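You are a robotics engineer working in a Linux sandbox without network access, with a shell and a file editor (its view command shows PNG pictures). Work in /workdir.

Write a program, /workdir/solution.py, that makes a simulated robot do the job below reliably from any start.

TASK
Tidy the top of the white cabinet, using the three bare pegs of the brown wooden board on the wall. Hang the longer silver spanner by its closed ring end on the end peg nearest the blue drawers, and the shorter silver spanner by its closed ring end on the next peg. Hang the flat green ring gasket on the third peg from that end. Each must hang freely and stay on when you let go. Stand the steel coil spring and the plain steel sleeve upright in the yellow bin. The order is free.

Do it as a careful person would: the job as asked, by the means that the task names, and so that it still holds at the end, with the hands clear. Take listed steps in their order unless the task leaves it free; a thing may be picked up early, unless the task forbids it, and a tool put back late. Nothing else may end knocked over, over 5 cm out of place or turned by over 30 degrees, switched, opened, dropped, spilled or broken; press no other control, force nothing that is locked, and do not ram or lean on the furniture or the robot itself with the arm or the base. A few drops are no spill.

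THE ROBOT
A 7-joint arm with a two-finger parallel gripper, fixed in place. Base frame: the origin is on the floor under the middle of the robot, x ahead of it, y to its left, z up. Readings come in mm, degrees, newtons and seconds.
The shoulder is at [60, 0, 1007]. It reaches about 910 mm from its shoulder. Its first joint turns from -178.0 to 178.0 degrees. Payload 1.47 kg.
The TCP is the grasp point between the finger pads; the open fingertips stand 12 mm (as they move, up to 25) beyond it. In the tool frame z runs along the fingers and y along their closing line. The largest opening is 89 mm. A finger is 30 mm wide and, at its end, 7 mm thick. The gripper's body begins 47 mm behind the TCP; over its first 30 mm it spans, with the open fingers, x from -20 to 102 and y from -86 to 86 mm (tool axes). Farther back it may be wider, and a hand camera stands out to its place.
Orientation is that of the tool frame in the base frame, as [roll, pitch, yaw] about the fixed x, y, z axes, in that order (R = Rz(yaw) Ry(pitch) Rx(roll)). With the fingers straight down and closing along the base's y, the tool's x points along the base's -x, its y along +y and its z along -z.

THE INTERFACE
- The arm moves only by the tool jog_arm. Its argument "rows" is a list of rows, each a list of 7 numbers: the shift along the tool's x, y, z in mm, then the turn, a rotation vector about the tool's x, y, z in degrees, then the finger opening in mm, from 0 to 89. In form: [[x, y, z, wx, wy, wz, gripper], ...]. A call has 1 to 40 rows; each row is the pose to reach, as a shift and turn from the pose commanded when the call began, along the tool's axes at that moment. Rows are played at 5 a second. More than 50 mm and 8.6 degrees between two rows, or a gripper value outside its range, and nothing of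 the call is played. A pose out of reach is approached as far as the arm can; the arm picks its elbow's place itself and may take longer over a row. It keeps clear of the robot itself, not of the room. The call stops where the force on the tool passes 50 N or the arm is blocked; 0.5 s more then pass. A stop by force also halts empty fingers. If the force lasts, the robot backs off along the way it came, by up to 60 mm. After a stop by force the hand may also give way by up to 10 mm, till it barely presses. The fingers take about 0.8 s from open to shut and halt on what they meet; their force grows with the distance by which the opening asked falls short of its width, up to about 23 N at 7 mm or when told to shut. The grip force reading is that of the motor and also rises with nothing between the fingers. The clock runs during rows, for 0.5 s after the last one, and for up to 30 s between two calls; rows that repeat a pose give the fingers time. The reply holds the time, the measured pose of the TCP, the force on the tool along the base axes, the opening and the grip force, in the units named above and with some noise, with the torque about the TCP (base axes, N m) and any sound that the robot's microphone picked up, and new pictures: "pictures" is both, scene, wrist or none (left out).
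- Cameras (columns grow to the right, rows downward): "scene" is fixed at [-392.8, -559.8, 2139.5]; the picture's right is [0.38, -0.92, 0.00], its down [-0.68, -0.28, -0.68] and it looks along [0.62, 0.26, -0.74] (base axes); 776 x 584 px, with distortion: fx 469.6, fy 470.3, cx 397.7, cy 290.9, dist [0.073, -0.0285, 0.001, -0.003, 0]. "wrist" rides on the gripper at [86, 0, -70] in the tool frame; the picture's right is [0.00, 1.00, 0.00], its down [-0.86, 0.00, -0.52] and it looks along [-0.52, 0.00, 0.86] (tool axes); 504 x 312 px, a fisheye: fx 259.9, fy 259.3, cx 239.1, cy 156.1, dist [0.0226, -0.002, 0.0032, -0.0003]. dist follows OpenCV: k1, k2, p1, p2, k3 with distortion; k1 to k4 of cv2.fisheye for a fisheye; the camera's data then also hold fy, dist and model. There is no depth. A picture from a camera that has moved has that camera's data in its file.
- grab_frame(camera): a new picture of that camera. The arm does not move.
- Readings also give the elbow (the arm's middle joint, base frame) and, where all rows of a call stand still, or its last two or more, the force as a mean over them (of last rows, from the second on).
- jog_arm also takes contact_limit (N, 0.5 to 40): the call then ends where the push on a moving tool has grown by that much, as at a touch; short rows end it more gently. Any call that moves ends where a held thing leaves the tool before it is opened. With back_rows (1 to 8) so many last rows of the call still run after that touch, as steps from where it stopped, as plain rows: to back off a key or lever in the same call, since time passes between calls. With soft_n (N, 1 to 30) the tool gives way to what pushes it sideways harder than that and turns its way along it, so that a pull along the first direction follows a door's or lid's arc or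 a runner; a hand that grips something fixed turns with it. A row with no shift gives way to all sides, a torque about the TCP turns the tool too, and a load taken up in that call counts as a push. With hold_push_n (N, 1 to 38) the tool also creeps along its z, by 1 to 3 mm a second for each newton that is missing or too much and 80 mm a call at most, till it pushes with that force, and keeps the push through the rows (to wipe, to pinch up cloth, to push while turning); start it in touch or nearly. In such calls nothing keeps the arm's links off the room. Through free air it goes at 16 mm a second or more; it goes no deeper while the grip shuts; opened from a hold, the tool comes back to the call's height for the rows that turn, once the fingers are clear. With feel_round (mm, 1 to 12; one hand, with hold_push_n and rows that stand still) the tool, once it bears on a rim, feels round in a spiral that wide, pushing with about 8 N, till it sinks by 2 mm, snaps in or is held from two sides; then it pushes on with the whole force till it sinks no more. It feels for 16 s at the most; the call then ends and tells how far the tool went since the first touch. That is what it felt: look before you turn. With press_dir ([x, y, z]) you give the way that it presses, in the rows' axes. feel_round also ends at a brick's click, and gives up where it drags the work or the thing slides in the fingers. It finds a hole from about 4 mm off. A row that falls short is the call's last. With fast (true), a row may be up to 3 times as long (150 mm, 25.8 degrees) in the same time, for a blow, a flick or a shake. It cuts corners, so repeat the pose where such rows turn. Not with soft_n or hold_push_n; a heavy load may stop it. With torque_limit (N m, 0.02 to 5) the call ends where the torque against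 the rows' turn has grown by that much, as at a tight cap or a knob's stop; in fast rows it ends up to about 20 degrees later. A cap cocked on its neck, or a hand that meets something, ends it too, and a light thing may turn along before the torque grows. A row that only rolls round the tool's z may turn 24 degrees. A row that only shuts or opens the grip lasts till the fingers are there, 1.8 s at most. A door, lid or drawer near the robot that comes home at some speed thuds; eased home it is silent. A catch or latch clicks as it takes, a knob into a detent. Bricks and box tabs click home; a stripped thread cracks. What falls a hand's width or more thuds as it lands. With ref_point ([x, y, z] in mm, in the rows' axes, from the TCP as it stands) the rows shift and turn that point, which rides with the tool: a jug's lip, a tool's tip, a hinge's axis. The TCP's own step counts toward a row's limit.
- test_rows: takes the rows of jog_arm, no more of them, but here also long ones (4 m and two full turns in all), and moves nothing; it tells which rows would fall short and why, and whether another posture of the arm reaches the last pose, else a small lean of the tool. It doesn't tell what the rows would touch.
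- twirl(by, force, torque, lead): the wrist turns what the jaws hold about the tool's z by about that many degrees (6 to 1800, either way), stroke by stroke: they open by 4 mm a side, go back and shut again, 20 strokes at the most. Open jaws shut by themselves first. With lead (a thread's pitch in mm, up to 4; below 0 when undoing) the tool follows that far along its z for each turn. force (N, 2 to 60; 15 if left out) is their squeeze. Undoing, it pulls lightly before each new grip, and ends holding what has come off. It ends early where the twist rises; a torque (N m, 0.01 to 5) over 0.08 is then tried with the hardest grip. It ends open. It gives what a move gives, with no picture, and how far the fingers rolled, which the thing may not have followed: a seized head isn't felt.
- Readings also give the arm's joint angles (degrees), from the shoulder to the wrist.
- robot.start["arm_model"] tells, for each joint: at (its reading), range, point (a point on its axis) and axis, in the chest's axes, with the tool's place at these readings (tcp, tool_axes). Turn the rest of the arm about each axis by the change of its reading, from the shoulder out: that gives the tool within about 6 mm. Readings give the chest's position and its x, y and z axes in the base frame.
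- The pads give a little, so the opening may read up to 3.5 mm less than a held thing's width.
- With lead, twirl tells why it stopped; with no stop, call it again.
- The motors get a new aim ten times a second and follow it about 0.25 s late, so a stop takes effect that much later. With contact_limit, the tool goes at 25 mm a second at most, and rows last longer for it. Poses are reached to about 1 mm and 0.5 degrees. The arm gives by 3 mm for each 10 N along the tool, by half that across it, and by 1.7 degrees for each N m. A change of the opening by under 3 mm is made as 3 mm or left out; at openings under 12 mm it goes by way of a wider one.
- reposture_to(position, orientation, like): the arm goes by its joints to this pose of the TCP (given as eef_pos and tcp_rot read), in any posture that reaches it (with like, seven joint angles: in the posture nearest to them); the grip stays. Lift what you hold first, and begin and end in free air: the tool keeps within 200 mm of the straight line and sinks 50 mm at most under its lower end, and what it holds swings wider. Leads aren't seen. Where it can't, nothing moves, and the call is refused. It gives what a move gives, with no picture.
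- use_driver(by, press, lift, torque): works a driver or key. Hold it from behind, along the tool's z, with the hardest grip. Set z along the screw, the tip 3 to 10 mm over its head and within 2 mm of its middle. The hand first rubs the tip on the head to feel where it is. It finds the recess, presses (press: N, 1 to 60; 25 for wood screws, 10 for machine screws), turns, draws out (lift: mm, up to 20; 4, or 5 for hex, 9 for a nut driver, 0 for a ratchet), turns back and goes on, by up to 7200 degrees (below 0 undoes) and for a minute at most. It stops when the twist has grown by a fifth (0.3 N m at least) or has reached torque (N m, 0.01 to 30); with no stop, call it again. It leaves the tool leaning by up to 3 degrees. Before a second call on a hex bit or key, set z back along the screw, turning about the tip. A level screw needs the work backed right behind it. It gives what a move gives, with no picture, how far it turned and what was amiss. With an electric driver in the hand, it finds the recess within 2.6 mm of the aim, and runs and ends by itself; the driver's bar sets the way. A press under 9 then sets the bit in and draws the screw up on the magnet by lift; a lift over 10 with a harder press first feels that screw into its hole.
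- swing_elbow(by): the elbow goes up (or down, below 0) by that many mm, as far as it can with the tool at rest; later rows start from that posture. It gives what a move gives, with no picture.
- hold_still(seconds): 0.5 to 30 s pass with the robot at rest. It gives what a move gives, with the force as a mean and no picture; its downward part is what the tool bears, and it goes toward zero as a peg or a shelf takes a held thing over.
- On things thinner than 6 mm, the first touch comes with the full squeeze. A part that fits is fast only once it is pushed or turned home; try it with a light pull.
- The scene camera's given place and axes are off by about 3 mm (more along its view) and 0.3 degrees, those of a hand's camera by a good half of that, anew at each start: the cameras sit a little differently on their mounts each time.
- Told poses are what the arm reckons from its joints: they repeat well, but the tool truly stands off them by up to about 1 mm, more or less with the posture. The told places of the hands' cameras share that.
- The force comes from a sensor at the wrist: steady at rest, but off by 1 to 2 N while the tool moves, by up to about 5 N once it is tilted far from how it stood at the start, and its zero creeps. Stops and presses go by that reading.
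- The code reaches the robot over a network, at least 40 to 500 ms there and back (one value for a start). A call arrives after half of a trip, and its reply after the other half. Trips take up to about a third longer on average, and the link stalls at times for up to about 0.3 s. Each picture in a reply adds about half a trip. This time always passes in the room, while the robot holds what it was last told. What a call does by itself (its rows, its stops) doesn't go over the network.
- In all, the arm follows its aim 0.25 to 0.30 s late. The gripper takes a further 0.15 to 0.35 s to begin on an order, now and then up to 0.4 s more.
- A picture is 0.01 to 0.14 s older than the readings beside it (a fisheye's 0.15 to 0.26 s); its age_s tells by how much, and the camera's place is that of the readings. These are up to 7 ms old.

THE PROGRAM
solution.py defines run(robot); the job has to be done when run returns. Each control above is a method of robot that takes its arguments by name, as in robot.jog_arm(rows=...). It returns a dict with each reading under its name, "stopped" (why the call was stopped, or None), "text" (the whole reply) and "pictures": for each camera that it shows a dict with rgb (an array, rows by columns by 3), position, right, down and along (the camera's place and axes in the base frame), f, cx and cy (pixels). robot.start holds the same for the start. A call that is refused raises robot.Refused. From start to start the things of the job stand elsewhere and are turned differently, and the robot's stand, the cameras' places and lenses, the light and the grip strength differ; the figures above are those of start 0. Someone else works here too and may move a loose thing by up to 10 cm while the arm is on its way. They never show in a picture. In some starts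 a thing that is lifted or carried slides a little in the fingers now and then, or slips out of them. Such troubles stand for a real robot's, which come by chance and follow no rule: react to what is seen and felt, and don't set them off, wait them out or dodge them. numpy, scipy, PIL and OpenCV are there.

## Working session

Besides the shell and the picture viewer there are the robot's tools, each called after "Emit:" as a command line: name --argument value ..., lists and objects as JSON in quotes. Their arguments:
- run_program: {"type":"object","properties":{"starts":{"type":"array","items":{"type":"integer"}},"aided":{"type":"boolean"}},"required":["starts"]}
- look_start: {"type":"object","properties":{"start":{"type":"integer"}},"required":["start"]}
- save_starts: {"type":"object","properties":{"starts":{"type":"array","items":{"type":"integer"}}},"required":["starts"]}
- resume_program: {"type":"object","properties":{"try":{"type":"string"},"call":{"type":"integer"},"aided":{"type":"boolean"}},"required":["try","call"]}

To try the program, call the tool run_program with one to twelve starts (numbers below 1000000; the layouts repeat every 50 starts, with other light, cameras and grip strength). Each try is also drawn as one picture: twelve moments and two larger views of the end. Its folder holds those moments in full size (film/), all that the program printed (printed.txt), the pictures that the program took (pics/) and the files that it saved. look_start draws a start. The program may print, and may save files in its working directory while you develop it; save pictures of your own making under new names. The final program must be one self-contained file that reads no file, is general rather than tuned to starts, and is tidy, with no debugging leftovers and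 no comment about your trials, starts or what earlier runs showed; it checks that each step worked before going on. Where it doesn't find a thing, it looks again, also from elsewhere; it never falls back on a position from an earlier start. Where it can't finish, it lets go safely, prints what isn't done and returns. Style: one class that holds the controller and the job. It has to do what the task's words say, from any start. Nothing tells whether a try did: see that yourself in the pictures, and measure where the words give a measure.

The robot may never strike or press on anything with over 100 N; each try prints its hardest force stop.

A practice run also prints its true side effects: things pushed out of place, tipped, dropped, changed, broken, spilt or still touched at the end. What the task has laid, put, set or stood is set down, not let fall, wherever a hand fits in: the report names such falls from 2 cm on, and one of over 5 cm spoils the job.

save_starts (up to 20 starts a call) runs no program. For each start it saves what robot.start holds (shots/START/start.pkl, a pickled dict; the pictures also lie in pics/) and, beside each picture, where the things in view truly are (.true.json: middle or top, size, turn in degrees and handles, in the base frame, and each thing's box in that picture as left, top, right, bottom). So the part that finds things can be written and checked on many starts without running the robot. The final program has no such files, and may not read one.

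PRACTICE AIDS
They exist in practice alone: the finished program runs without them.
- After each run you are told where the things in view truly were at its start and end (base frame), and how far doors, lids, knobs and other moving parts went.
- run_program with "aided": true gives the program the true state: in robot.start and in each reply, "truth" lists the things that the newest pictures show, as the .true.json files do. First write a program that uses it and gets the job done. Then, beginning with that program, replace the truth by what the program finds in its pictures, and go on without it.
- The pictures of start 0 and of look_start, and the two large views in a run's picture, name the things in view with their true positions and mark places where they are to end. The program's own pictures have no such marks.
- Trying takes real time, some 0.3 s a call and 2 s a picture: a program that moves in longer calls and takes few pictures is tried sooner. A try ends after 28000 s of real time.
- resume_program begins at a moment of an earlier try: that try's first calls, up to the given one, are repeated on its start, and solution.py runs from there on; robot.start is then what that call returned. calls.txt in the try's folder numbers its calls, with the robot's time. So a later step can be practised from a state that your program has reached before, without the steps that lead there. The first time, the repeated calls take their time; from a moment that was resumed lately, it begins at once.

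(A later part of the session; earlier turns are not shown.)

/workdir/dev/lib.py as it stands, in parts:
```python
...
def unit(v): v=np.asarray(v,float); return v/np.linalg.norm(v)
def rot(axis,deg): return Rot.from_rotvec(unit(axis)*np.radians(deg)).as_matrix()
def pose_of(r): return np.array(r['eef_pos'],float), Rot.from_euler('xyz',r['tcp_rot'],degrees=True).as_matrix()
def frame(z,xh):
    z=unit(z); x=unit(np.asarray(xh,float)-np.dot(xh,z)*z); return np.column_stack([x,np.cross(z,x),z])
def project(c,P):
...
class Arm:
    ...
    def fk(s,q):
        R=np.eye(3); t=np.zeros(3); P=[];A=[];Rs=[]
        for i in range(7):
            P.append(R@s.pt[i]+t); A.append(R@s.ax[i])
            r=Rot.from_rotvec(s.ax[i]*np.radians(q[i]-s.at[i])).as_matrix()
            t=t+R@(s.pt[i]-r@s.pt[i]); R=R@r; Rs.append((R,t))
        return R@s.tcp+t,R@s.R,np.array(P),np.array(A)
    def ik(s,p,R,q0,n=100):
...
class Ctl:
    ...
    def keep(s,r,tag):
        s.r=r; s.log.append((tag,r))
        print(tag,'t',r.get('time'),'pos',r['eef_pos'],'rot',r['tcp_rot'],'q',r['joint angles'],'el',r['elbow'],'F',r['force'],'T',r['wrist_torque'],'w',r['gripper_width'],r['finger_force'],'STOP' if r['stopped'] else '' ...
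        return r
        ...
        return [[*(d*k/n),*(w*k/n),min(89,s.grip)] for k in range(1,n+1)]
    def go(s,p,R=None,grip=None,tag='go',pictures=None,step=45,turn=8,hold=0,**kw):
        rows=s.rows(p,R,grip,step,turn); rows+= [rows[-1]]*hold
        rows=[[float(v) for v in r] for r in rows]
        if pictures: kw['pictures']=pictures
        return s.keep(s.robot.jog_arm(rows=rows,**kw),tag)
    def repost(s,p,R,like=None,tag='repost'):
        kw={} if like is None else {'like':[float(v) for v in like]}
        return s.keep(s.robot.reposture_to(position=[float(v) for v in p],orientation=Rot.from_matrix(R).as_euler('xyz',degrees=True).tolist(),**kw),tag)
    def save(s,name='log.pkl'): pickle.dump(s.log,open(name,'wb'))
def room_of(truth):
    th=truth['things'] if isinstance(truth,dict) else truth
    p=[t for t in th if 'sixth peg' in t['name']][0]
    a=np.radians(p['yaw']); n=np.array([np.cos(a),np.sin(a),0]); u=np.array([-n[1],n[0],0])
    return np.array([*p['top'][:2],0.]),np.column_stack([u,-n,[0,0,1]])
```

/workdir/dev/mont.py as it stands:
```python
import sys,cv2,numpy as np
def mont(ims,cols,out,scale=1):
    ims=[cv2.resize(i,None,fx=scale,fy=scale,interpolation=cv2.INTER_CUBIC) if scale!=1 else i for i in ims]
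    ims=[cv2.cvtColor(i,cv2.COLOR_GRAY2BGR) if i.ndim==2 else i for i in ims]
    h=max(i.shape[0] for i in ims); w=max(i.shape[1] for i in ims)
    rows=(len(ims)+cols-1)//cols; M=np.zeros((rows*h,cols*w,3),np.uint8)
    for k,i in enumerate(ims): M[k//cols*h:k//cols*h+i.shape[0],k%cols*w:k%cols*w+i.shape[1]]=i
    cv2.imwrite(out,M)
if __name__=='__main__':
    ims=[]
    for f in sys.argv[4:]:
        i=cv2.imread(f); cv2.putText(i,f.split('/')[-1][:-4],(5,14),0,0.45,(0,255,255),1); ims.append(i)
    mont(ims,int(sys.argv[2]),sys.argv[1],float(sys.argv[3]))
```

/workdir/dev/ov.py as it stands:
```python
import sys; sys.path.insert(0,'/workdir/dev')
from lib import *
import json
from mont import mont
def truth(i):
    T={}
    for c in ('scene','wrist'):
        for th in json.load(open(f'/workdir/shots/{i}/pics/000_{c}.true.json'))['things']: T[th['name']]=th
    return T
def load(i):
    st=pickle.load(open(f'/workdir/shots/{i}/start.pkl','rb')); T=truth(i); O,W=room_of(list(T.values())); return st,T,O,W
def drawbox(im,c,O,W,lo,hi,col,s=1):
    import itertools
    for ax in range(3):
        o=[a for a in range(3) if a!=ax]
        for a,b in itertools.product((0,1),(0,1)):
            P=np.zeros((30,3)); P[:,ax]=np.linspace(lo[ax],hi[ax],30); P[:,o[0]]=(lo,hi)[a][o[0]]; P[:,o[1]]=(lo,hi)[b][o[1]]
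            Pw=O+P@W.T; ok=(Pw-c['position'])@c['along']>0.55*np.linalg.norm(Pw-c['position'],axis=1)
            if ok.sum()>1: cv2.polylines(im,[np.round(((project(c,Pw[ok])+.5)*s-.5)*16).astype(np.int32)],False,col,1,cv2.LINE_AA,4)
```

View /tmp/a.png

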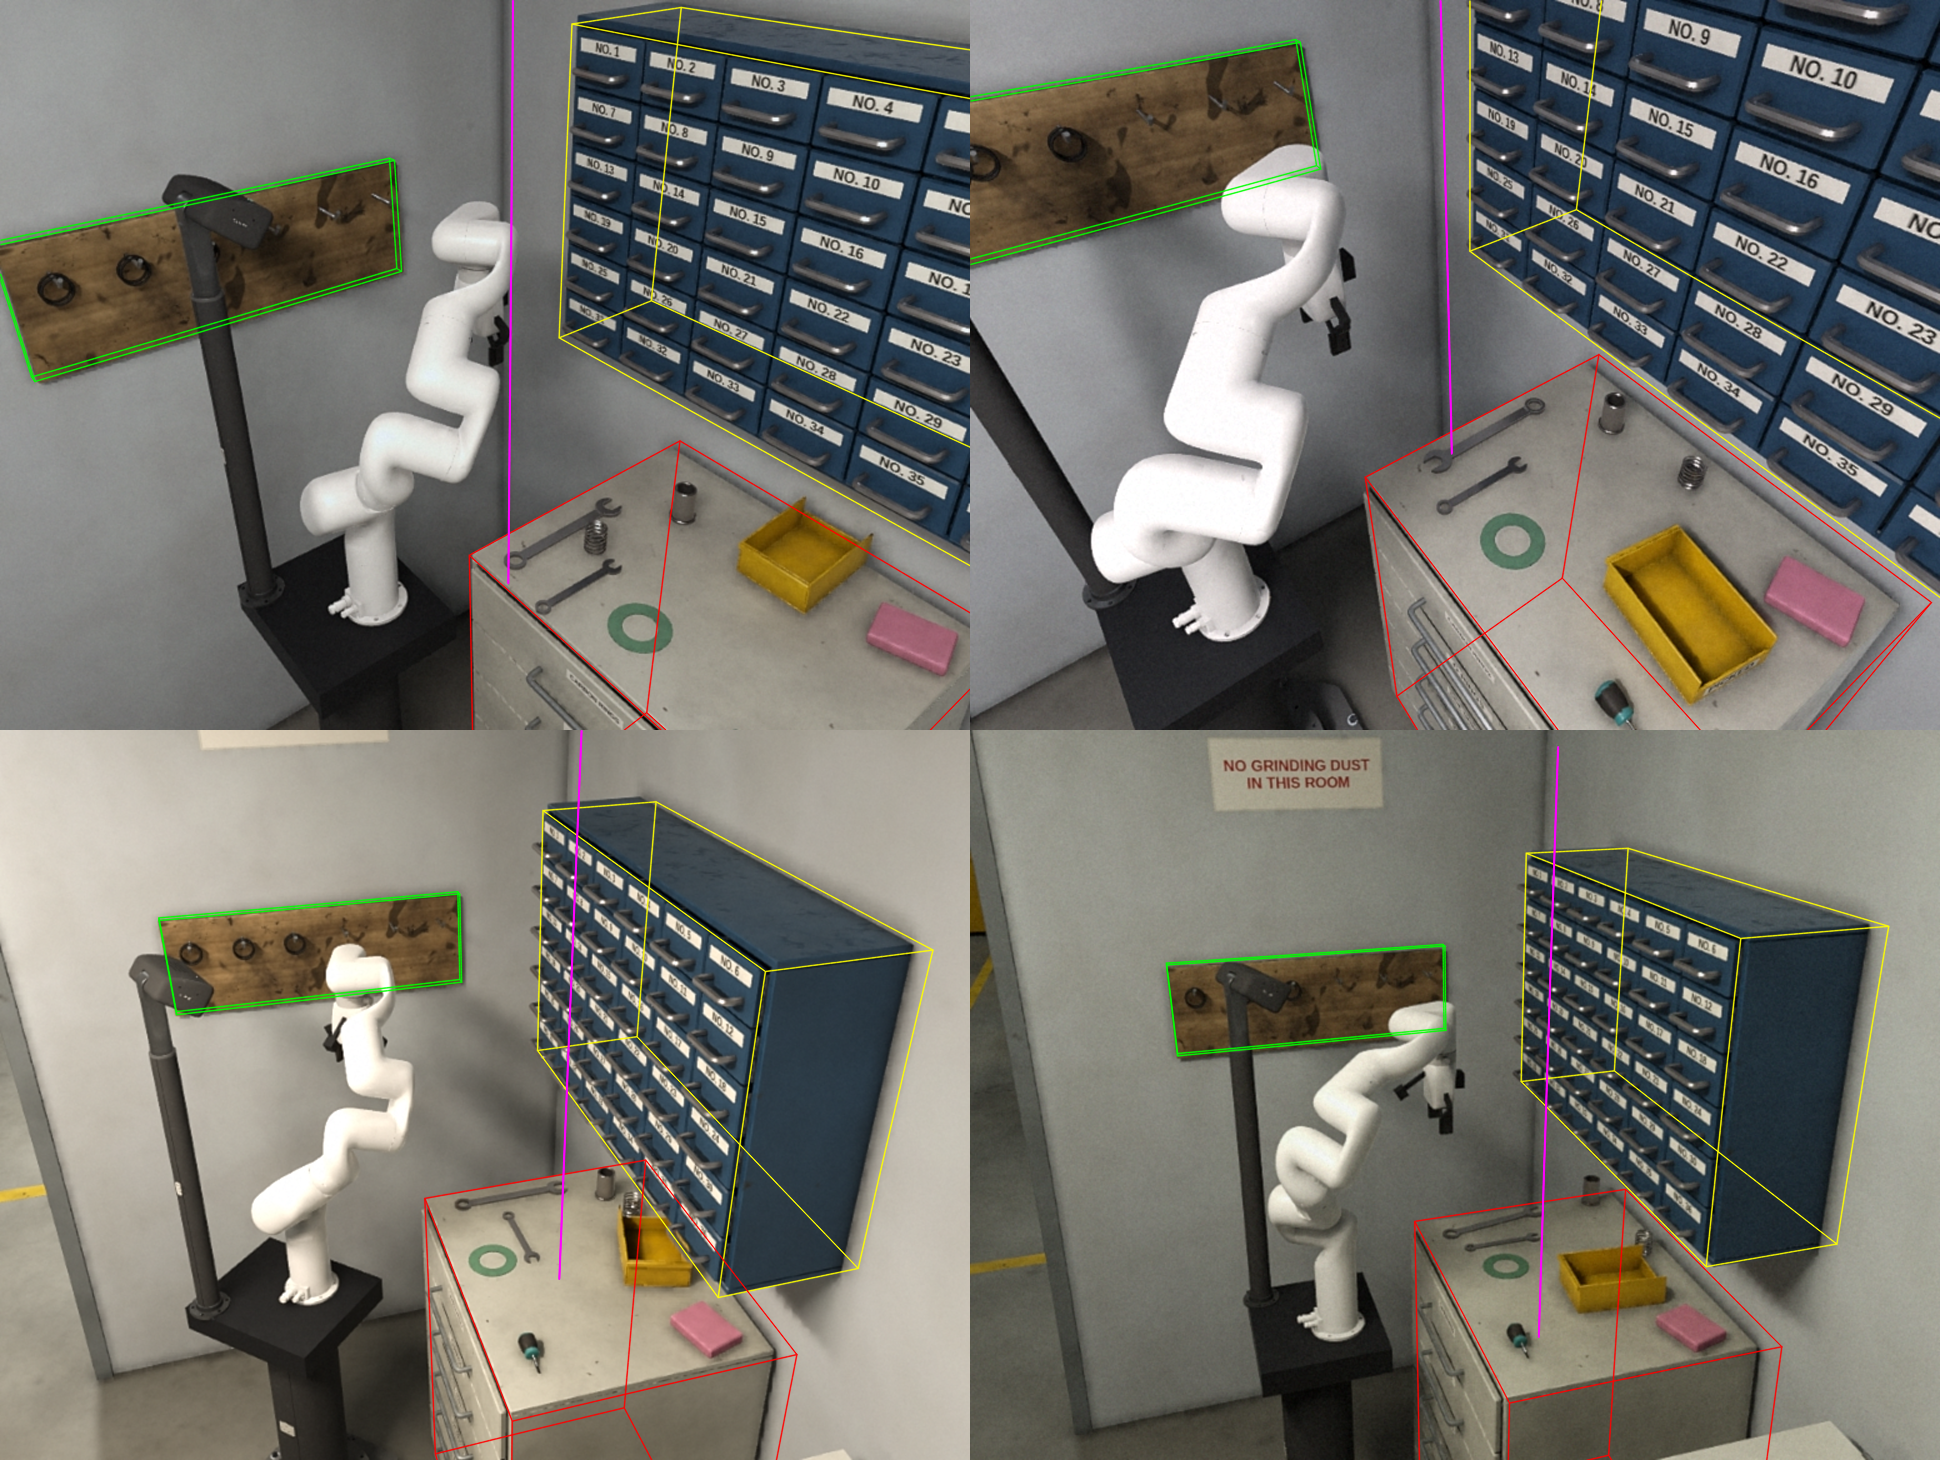

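```bash
cd /workdir; cat > /tmp/carve.py <<'E'
import sys; sys.path.insert(0,'/workdir/dev')
from ov import *
np.set_printoptions(precision=1,suppress=True,linewidth=200)
def links(A,q):
    R=np.eye(3); t=np.zeros(3); out=[(R,t)]
    for i in range(7):
        r=Rot.from_rotvec(A.ax[i]*np.radians(q[i]-A.at[i])).as_matrix()
        t=t+R@(A.pt[i]-r@A.pt[i]); R=R@r; out.append((R,t))
    return out
views=[]
for i in range(30):
    st=pickle.load(open(f'shots/{i}/start.pkl','rb')); views.append((Arm(st),st))
st=pickle.load(open(f'shots/3/start.pkl','rb')); A3=Arm(st)
for t,r in pickle.load(open('runs/004_start3/log.pkl','rb')):
    if 'scene' in r['pictures']: views.append((A3,r))
p,R,P,Ax=A3.fk(np.zeros(7)); S=P[0]; print(p-S,R,P-S,Ax)
# carve
g=np.stack(np.meshgrid(np.arange(-90,290,5.),np.arange(-170,170,5.),np.arange(-270,380,5.),indexing='ij'),-1)
reg={2:((-90,-170,-90),(90,170,230)),3:((-70,-170,170),(130,170,380)),4:((-10,-170,80),(200,170,380)),5:((60,-170,-120),(200,170,150)),6:((60,-170,-160),(270,170,30)),7:((140,-100,-270),(290,100,-130))}
outs=[]
for k,(lo,hi) in reg.items():
    m=np.all((g>=lo)&(g<=hi),-1); X=g[m]+S; miss=np.zeros(len(X)); n=np.zeros(len(X))
    for A,r in views:
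        c=r['pictures']['scene']; gr=c['rgb'].astype(float).min(-1); top=np.percentile(gr,99); mask=cv2.dilate((gr>0.74*top).astype(np.uint8),np.ones((3,3)))
        R0,t0=links(A,np.zeros(7))[k]; R1,t1=links(A,r['joint angles'])[k]
        uv=np.round(project(c,((X-t0)@R0)@R1.T+t1)).astype(int); ok=(uv[:,0]>=0)&(uv[:,0]<776)&(uv[:,1]>=0)&(uv[:,1]<584)
        n+=ok; miss[ok]+=1-mask[uv[ok,1],uv[ok,0]]
    V=np.zeros(g.shape[:3]); V[m]=np.clip(1-miss/n/0.4,0,1)
    a=V.max(1).T[::-1]; b=V.max(0).T[::-1]
    im=cv2.cvtColor((cv2.resize(np.hstack([a,b]),None,fx=5,fy=5,interpolation=cv2.INTER_NEAREST)*255).astype(np.uint8),cv2.COLOR_GRAY2BGR)
    for z in range(-250,380,50): cv2.line(im,(0,377-z),(720,377-z),(0,0,255) if z==0 else (0,120,0),1)
    for x in range(-50,290,50): cv2.line(im,(x+92,0),(x+92,650),(0,0,255) if x==0 else (0,120,0),1)
    for y in range(-150,170,50): cv2.line(im,(y+552,0),(y+552,650),(0,0,255) if y==0 else (0,120,0),1)
    cv2.putText(im,str(k),(5,20),0,.7,(0,255,255),2); outs.append(im)
mont(outs,3,'/tmp/a.png',0.85)
E
python3 /tmp/carve.py
```

```text
[-101.    -0.1  882.2] [[-1. -0.  0.]
 [ 0. -1. -0.]
 [ 0. -0.  1.]] [[   0.     0.     0. ]
 [   0.     0.     0. ]
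 [   0.    -0.   293. ]
 [  52.5   -0.   293. ]
 [ -25.    -0.1  635.4]
 [ -25.    -0.1  635.4]
 [-101.    -0.1  732.4]] [[ 0.  0.  1.]
 [-0.  1.  0.]
 [ 0. -0.  1.]
 [-0.  1.  0.]
 [ 0. -0.  1.]
 [ 0.  1.  0.]
 [ 0. -0.  1.]]/tmp/carve.py:26: RuntimeWarning: invalid value encountered in cast
  uv=np.round(project(c,((X-t0)@R0)@R1.T+t1)).astype(int); ok=(uv[:,0]>=0)&(uv[:,0]<776)&(uv[:,1]>=0)&(uv[:,1]<584)
/tmp/carve.py:28: RuntimeWarning: invalid value encountered in divide
  V=np.zeros(g.shape[:3]); V[m]=np.clip(1-miss/n/0.4,0,1)
/tmp/carve.py:30: RuntimeWarning: invalid value encountered in cast
  im=cv2.cvtColor((cv2.resize(np.hstack([a,b]),None,fx=5,fy=5,interpolation=cv2.INTER_NEAREST)*255).astype(np.uint8),cv2.COLOR_GRAY2BGR)
```

View /tmp/a.png

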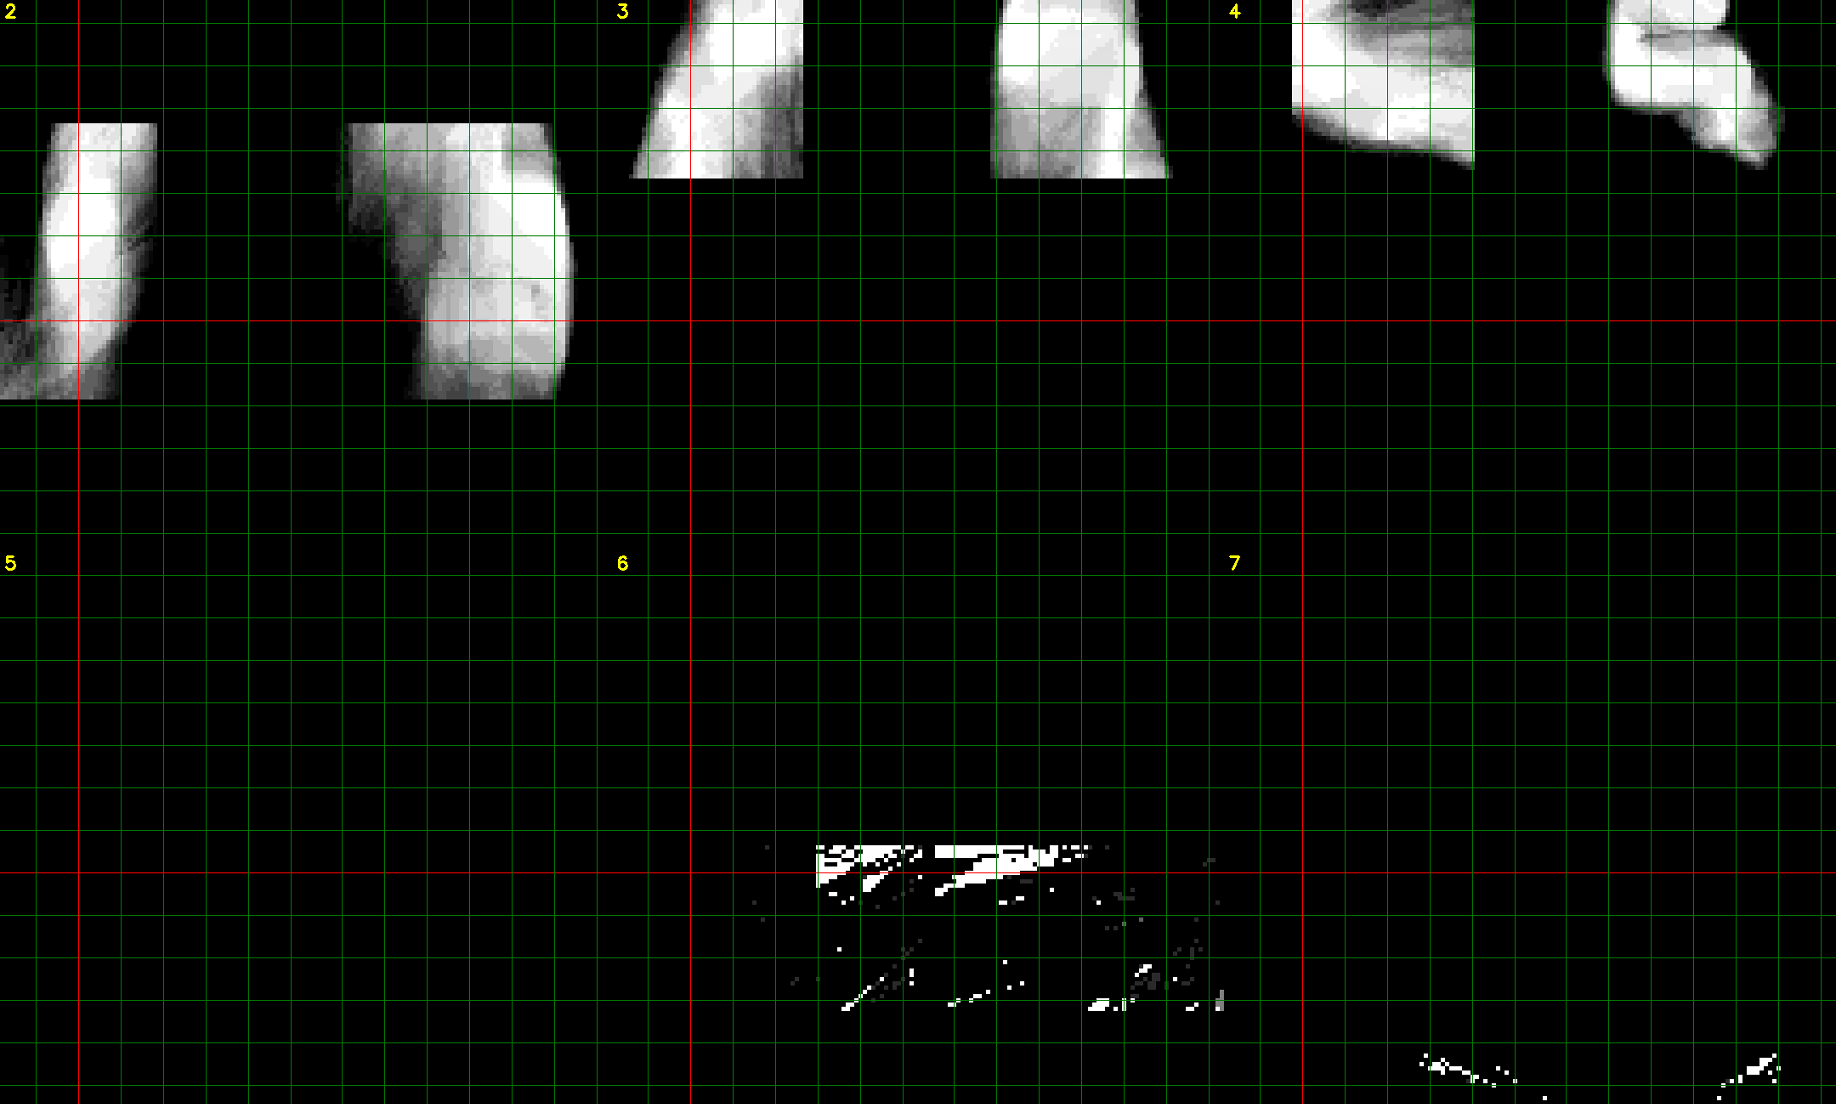

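```bash
cd /workdir; python3 - <<'E'
s=open('/tmp/carve.py').read()
a=s.index("g=np.stack"); b=s.index("outs=[]")
s=s[:a]+"""g=np.stack(np.meshgrid(np.arange(-190,140,5.),np.arange(-170,170,5.),np.arange(-100,900,5.),indexing='ij'),-1)
reg={2:((-90,-170,-90),(90,170,230)),3:((-70,-170,150),(130,170,380)),4:((-100,-170,220),(130,170,520)),5:((-100,-170,450),(60,170,720)),6:((-180,-170,560),(60,170,740)),7:((-180,-100,700),(-20,100,890))}
"""+s[b:]
s=s.replace("range(-250,380,50): cv2.line(im,(0,377-z),(720,377-z)","range(-50,900,50): cv2.line(im,(0,897-z),(720,897-z)").replace("range(-50,290,50): cv2.line(im,(x+92,0),(x+92,650)","range(-150,140,50): cv2.line(im,(x+192,0),(x+192,1000)").replace("(y+552,0),(y+552,650)","(y+502,0),(y+502,1000)")
s=s.replace("cv2.putText(im,str(k),(5,20),0,.7,(0,255,255),2)","im=im[max(0,897-hi[2]):897-lo[2]].copy();cv2.putText(im,f'{k} top z={hi[2]}',(5,20),0,.7,(0,255,255),2)").replace("mont(outs,3,'/tmp/a.png',0.85)","mont(outs,2,'/tmp/a.png',1.2)").replace("/0.4","/0.3")
open('/tmp/carve.py','w').write(s)
E
python3 /tmp/carve.py >/dev/null
```

```text
(no output)
```

View /tmp/a.png

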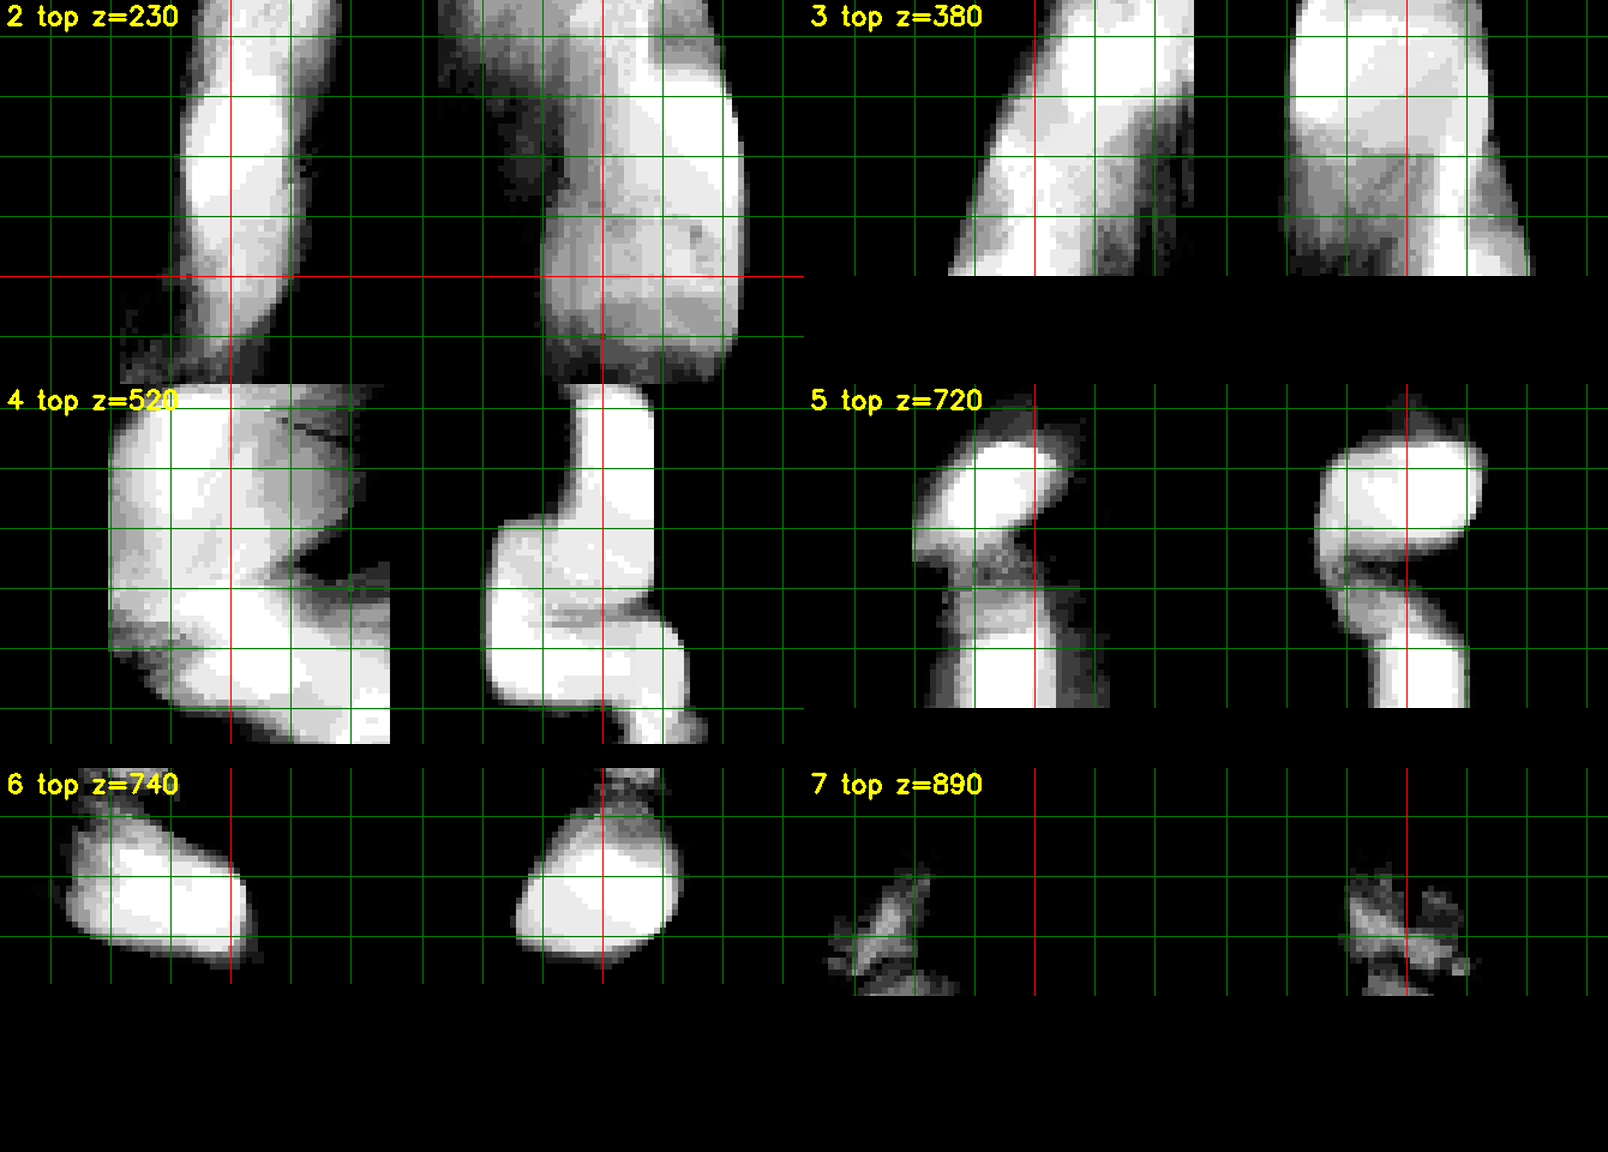

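```bash
cd /workdir; cat > solution.py <<'E'
import sys, os, warnings
warnings.simplefilter('ignore')
sys.path.insert(0,'/workdir/dev')
from lib import *
np.set_printoptions(precision=1,suppress=True,linewidth=200)
def run(robot):
    c=Ctl(robot); A=c.arm
    O,W=room_of(robot.start['truth'])
    T={t['name']:t for t in robot.start['truth']}
    P=lambda x,y,z:O+W@np.array([x,y,z],float)
    F=lambda z,x:W@frame(z,x)
    def hop(q):
        q0=np.array(c.r['joint angles']); p,R,_,_=A.fk(q); p0=A.fk(q0)[0]
        path=np.array([A.fk(q0+(q-q0)*t)[0] for t in np.linspace(0,1,21)])
        d=unit(p-p0+1e-6); dev=np.linalg.norm((path-p0)-np.outer((path-p0)@d,d),axis=1).max()
        print('hop',np.array(q),'dev %.0f sink %.0f'%(dev,min(p[2],p0[2])-path[:,2].min()),'target',p)
        try: c.repost(p,R,q); return True
        except robot.Refused as e: print('REFUSED',e)
    def snap(tag,cam='wrist'):
        r=robot.grab_frame(camera=cam); r={**c.r,**r}; c.keep(r,tag)
    try:
        p,R=pose_of(c.r)
        q,e=A.ik(p,R,[0,-30,0,100,0,110,-172]); hop(q)
        q,e=A.ik(p,R@rot([0,0,1],150),[0,-30,0,100,0,110,-20]); hop(q)
        R=F([0,1,0],[0,0,1]); p=P(-130,-200,1330)
        q,e=A.ik(p,R,[20,-20,0,100,60,40,-60]); hop(q)
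        q,e=A.ik(P(-130,-180,1380),F([0,1,-.5],[0,0,1]),q); hop(q)
        q,e=A.ik(P(-100,-700,1100),F([1,0,-2],[1,0,0]),[-20,0,0,100,0,60,0]); hop(q)
        for name,back,width,tilt in (('twenty-two millimeter ring spanner',50,19,0),('twenty-two millimeter ring spanner',50,19,20)):
            th=T[name]; a=np.radians(th['yaw']); ring=-np.array([np.cos(a),np.sin(a),0])
            g=np.array([*th['centre'][:2],900.])+ring*back
            t=np.radians(tilt); R=frame(np.array([0,0,-np.cos(t)])+ring*np.sin(t),ring)
            tcp=g-R[:,2]*25+np.array([0,0,15*np.sin(t)])
            q,e=A.ik(tcp+[0,0,100-80*(tilt>0)],R,[-20,0,-20,100,20,60,-160]); print(e)
            q0=np.array(c.r['joint angles'])
            if not hop(q):
                hop((q+q0)/2); hop(q)
            snap('pre')
            c.go(tcp+[0,0,10],R,grip=36,hold=2); snap('low')
            r=c.go(tcp+[0,0,-5],R,contact_limit=4,step=3); print(r['text'])
            p,_=pose_of(c.r)
            c.go(p+[0,0,1.0],R,hold=2)
            p,_=pose_of(c.r)
            c.go(p,None,grip=0,hold=2); snap('shut')
            c.go(p+[0,0,20],None,step=10,hold=3); snap('up'); snap('ups','scene')
            c.keep(robot.hold_still(seconds=3),'still'); snap('up2')
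            print([t for t in c.r['truth'] if t['name']==name])
            c.go(p+[0,0,1],None,step=10,hold=1); c.go(p+[0,0,1],None,grip=36,hold=2)
            c.go(p+[0,0,25],None)
        th=T['ring gasket']; d=W@np.array([0,-1,0.]); R=F([0,0,-1],[1,0,0])
        g=np.array([*th['centre'][:2],900.])+d*42
        c.go(c.r['eef_pos']+W@np.array([-80,0,60]),None)
        q,e=A.ik(g+[0,0,130],R,[-20,0,0,100,0,60,0]); q0=np.array(c.r['joint angles'])
        if not hop(q):
            hop((q+q0)/2); hop(q)
        snap('gpre')
        c.go(g+[0,0,35],R,grip=42,hold=2); snap('low')
        r=c.go(g+[0,0,20],R,contact_limit=4,step=3); print(r['text'])
        p,_=pose_of(c.r)
        c.go(p+[0,0,1.0],R,hold=2); p,_=pose_of(c.r)
        c.go(p,None,grip=0,hold=2); snap('shut')
        c.go(p+[0,0,40],None,step=10,hold=3); snap('up'); snap('ups','scene')
        print([t for t in c.r['truth'] if t['name']=='ring gasket'])
        c.go(p+[0,0,150],None)
        q,e=A.ik(P(-260+42,-110,1400),F([0,1,-.3],[0,0,1]),[50,-20,0,100,50,40,-60]); hop(q); snap('gpeg')
        print([t for t in c.r['truth'] if t['name']=='ring gasket'])
    finally:
        c.save()
E
```

```text
(no output)
```

Emit:
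run_program --starts '[3]' --aided true

```text
start 3: the program ran to its end; ended at 83 s after 52 calls; force stops 1, the hardest at 50 N; side effects: ring bank d32 is still touched; picture: runs/005_start3/film.png
truly, at the start (base frame, mm): twenty-two millimeter ring spanner middle [543.0, -49.0, 903.0], turned 0.0 degrees; seal ring board sixth peg top [525.0, 544.0, 1404.0], turned -90.0 degrees; fourteen millimeter ring spanner middle [465.0, -184.0, 903.0], turned -174.0 degrees; seal ring board fifth peg top [395.0, 544.0, 1404.0], turned -90.0 degrees; ring gasket middle [504.0, -297.0, 901.0], turned 141.0 degrees; seal ring board fourth peg top [265.0, 544.0, 1404.0], turned -90.0 degrees; seal spring middle [748.0, -441.0, 925.0], turned 8.0 degrees; yellow parts bin middle [600.0, -486.0, 935.0], turned -96.0 degrees; sleeve for shrinking middle [765.0, -331.0, 935.0], turned -68.0 degrees; o-ring drawer bank number thirty-one drawer middle [733.0, 38.0, 1251.0], slid to 0.0 (shut 0.0, open 158.0); o-ring drawer bank number twenty-five drawer middle [733.0, 38.0, 1346.0], slid to 0.0 (shut 0.0, open 158.0); o-ring drawer bank number thirty-two drawer middle [733.0, -117.0, 1251.0], slid to 0.0 (shut 0.0, open 158.0); o-ring drawer bank number twenty-six drawer middle [733.0, -117.0, 1346.0], slid to 0.0 (shut 0.0, open 158.0)
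truly, at the end (base frame, mm): twenty-two millimeter ring spanner middle [543.0, -50.0, 903.0], turned 0.0 degrees; seal ring board sixth peg top [525.0, 544.0, 1404.0], turned -90.0 degrees; fourteen millimeter ring spanner middle [465.0, -184.0, 903.0], turned -174.0 degrees; seal ring board fifth peg top [395.0, 544.0, 1404.0], turned -90.0 degrees; ring gasket middle [504.0, -294.0, 901.0], turned 140.0 degrees; seal ring board fourth peg top [265.0, 544.0, 1404.0], turned -90.0 degrees; seal spring middle [748.0, -441.0, 925.0], turned 8.0 degrees; yellow parts bin middle [600.0, -487.0, 935.0], turned -96.0 degrees; sleeve for shrinking middle [765.0, -331.0, 935.0], turned -68.0 degrees; o-ring drawer bank number thirty-two drawer middle [733.0, -117.0, 1251.0], slid to -0.0 (shut 0.0, open 158.0); o-ring drawer bank number thirty-three drawer middle [733.0, -272.0, 1251.0], slid to 0.0 (shut 0.0, open 158.0); o-ring drawer bank number thirty-one drawer middle [733.0, 38.0, 1251.0], slid to 0.0 (shut 0.0, open 158.0); o-ring drawer bank number twenty-six drawer middle [733.0, -117.0, 1346.0], slid to 0.0 (shut 0.0, open 158.0); o-ring drawer bank number twenty-seven drawer middle [733.0, -272.0, 1346.0], slid to 0.0 (shut 0.0, open 158.0); o-ring drawer bank number twenty-five drawer middle [733.0, 38.0, 1346.0], slid to 0.0 (shut 0.0, open 158.0); o-ring drawer bank number thirty-four drawer middle [733.0, -427.0, 1251.0], slid to 0.0 (shut 0.0, open 158.0)
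truly, parts that move: o-ring drawer bank number thirty-one drawer slides from 0 (shut) to 158 (open) mm: 0 at the start, 0 to 0 on the way, 0 at the end; o-ring drawer bank number twenty-five drawer slides from 0 (shut) to 158 (open) mm: 0 at the start, 0 to 0 on the way, 0 at the end; o-ring drawer bank number thirty-two drawer slides from 0 (shut) to 158 (open) mm: 0 at the start, 0 to 0 on the way, -0 at the end; o-ring drawer bank number twenty-six drawer slides from 0 (shut) to 158 (open) mm: 0 at the start, 0 to 0 on the way, 0 at the end; o-ring drawer bank number thirty-three drawer slides from 0 (shut) to 158 (open) mm: 0 at the start, 0 to 0 on the way, 0 at the end; seal parts cabinet carbon rings drawer slides from 0 (shut) to 396 (open) mm: 0 at the start, 0 to 0 on the way, 0 at the end; seal parts cabinet o-rings drawer slides from 0 (shut) to 396 (open) mm: 0 at the start, 0 to 0 on the way, 0 at the end; o-ring drawer bank number thirty-four drawer slides from 0 (shut) to 158 (open) mm: 0 at the start, 0 to 0 on the way, 0 at the end
0], [0.0, 1.0, 0.0], [0.0, 0.0, 1.0]]
stopped in row 5: the force on the tool changed by as much as was asked; the commanded pose now lies on the row's line, as far along as the tool got
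go t 74.1 pos [504.4, -338.9, 926.1] rot [-179.6, 0.0, 0.1] q [-29.8, 19.3, -8.8, 99.1, 3.7, 62.1, -39.9] el [182.1, -79.0, 1266.1] F [0.1, 0.2, -0.1] T [-0.04, 0.03, -0.01] w 42.0 0.0  
go t 76.5 pos [504.2, -339.0, 927.4] rot [-179.7, -0.1, -0.1] q [-29.8, 19.1, -8.8, 99.1, 3.6, 62.2, -39.7] el [182.2, -79.0, 1267.1] F [0.8, -0.2, 3.1] T [-0.06, 0.02, 0.0] w 0.0 22.2  
shut t 76.5 pos [504.2, -339.0, 927.4] rot [-179.7, -0.1, -0.1] q [-29.8, 19.1, -8.8, 99.1, 3.6, 62.2, -39.7] el [182.2, -79.0, 1267.1] F [0.8, -0.2, 3.1] T [-0.06, 0.02, 0.0] w 0.0 22.2  
go t 78.3 pos [503.7, -338.6, 944.9] rot [-179.5, 0.0, -0.1] q [-29.8, 18.2, -8.9, 97.4, 3.5, 64.9, -39.6] el [178.1, -77.1, 1269.1] F [0.1, 0.2, -0.6] T [-0.02, 0.02, -0.01] w 0.0 22.7 STOP stopped in row 3: the held thing left the tool; the commanded pose is now the measured one
up t 78.3 pos [503.7, -338.6, 944.9] rot [-179.5, 0.0, -0.1] q [-29.8, 18.2, -8.9, 97.4, 3.5, 64.9, -39.6] el [178.1, -77.1, 1269.1] F [0.1, 0.2, -0.6] T [-0.02, 0.02, -0.01] w 0.0 22.7  
ups t 78.3 pos [503.7, -338.6, 944.9] rot [-179.5, 0.0, -0.1] q [-29.8, 18.2, -8.9, 97.4, 3.5, 64.9, -39.6] el [178.1, -77.1, 1269.1] F [0.1, 0.2, -0.6] T [-0.02, 0.02, -0.01] w 0.0 22.7  
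[{'name': 'ring gasket', 'centre': [504.0, -294.0, 901.0], 'size': [110.0, 110.0, 3.0], 'yaw': 140.0, 'tilt': 0, 'foot_top_z': [900.0, 903.0]}]
go t 81.0 pos [504.3, -338.9, 1076.1] rot [-179.6, -0.1, -0.1] q [-30.1, 17.2, -9.4, 77.3, 3.1, 85.9, -39.2] el [174.0, -76.0, 1272.1] F [0.2, 0.2, -0.6] T [-0.03, 0.04, -0.01] w 0.0 22.3  
hop [ 52.1 -22.5  -4.  102.3  55.8  49.3 -60. ] dev 213 sink 0 target [ 307.  434. 1400.]
repost t 82.7 pos [587.4, -147.2, 1107.9] rot [-174.7, -11.2, 16.4] q [-14.5, 9.2, -6.5, 84.7, 12.2, 80.6, -39.3] el [153.9, -30.0, 1288.1] F [-3.6, 1.2, -2.1] T [-0.12, -0.29, 0.07] w 0.0 22.9 STOP the force on the tool passed its limit at 50 N (the readings are from after the stop); the commanded pose is now the measured one
gpeg t 82.7 pos [587.4, -147.2, 1107.9] rot [-174.7, -11.2, 16.4] q [-14.5, 9.2, -6.5, 84.7, 12.2, 80.6, -39.3] el [153.9, -30.0, 1288.1] F [-3.6, 1.2, -2.1] T [-0.12, -0.29, 0.07] w 0.0 22.9  
[{'name': 'ring gasket', 'centre': [504.0, -294.0, 901.0], 'size': [110.0, 110.0, 3.0], 'yaw': 140.0, 'tilt': 0, 'foot_top_z': [900.0, 903.0]}]
```

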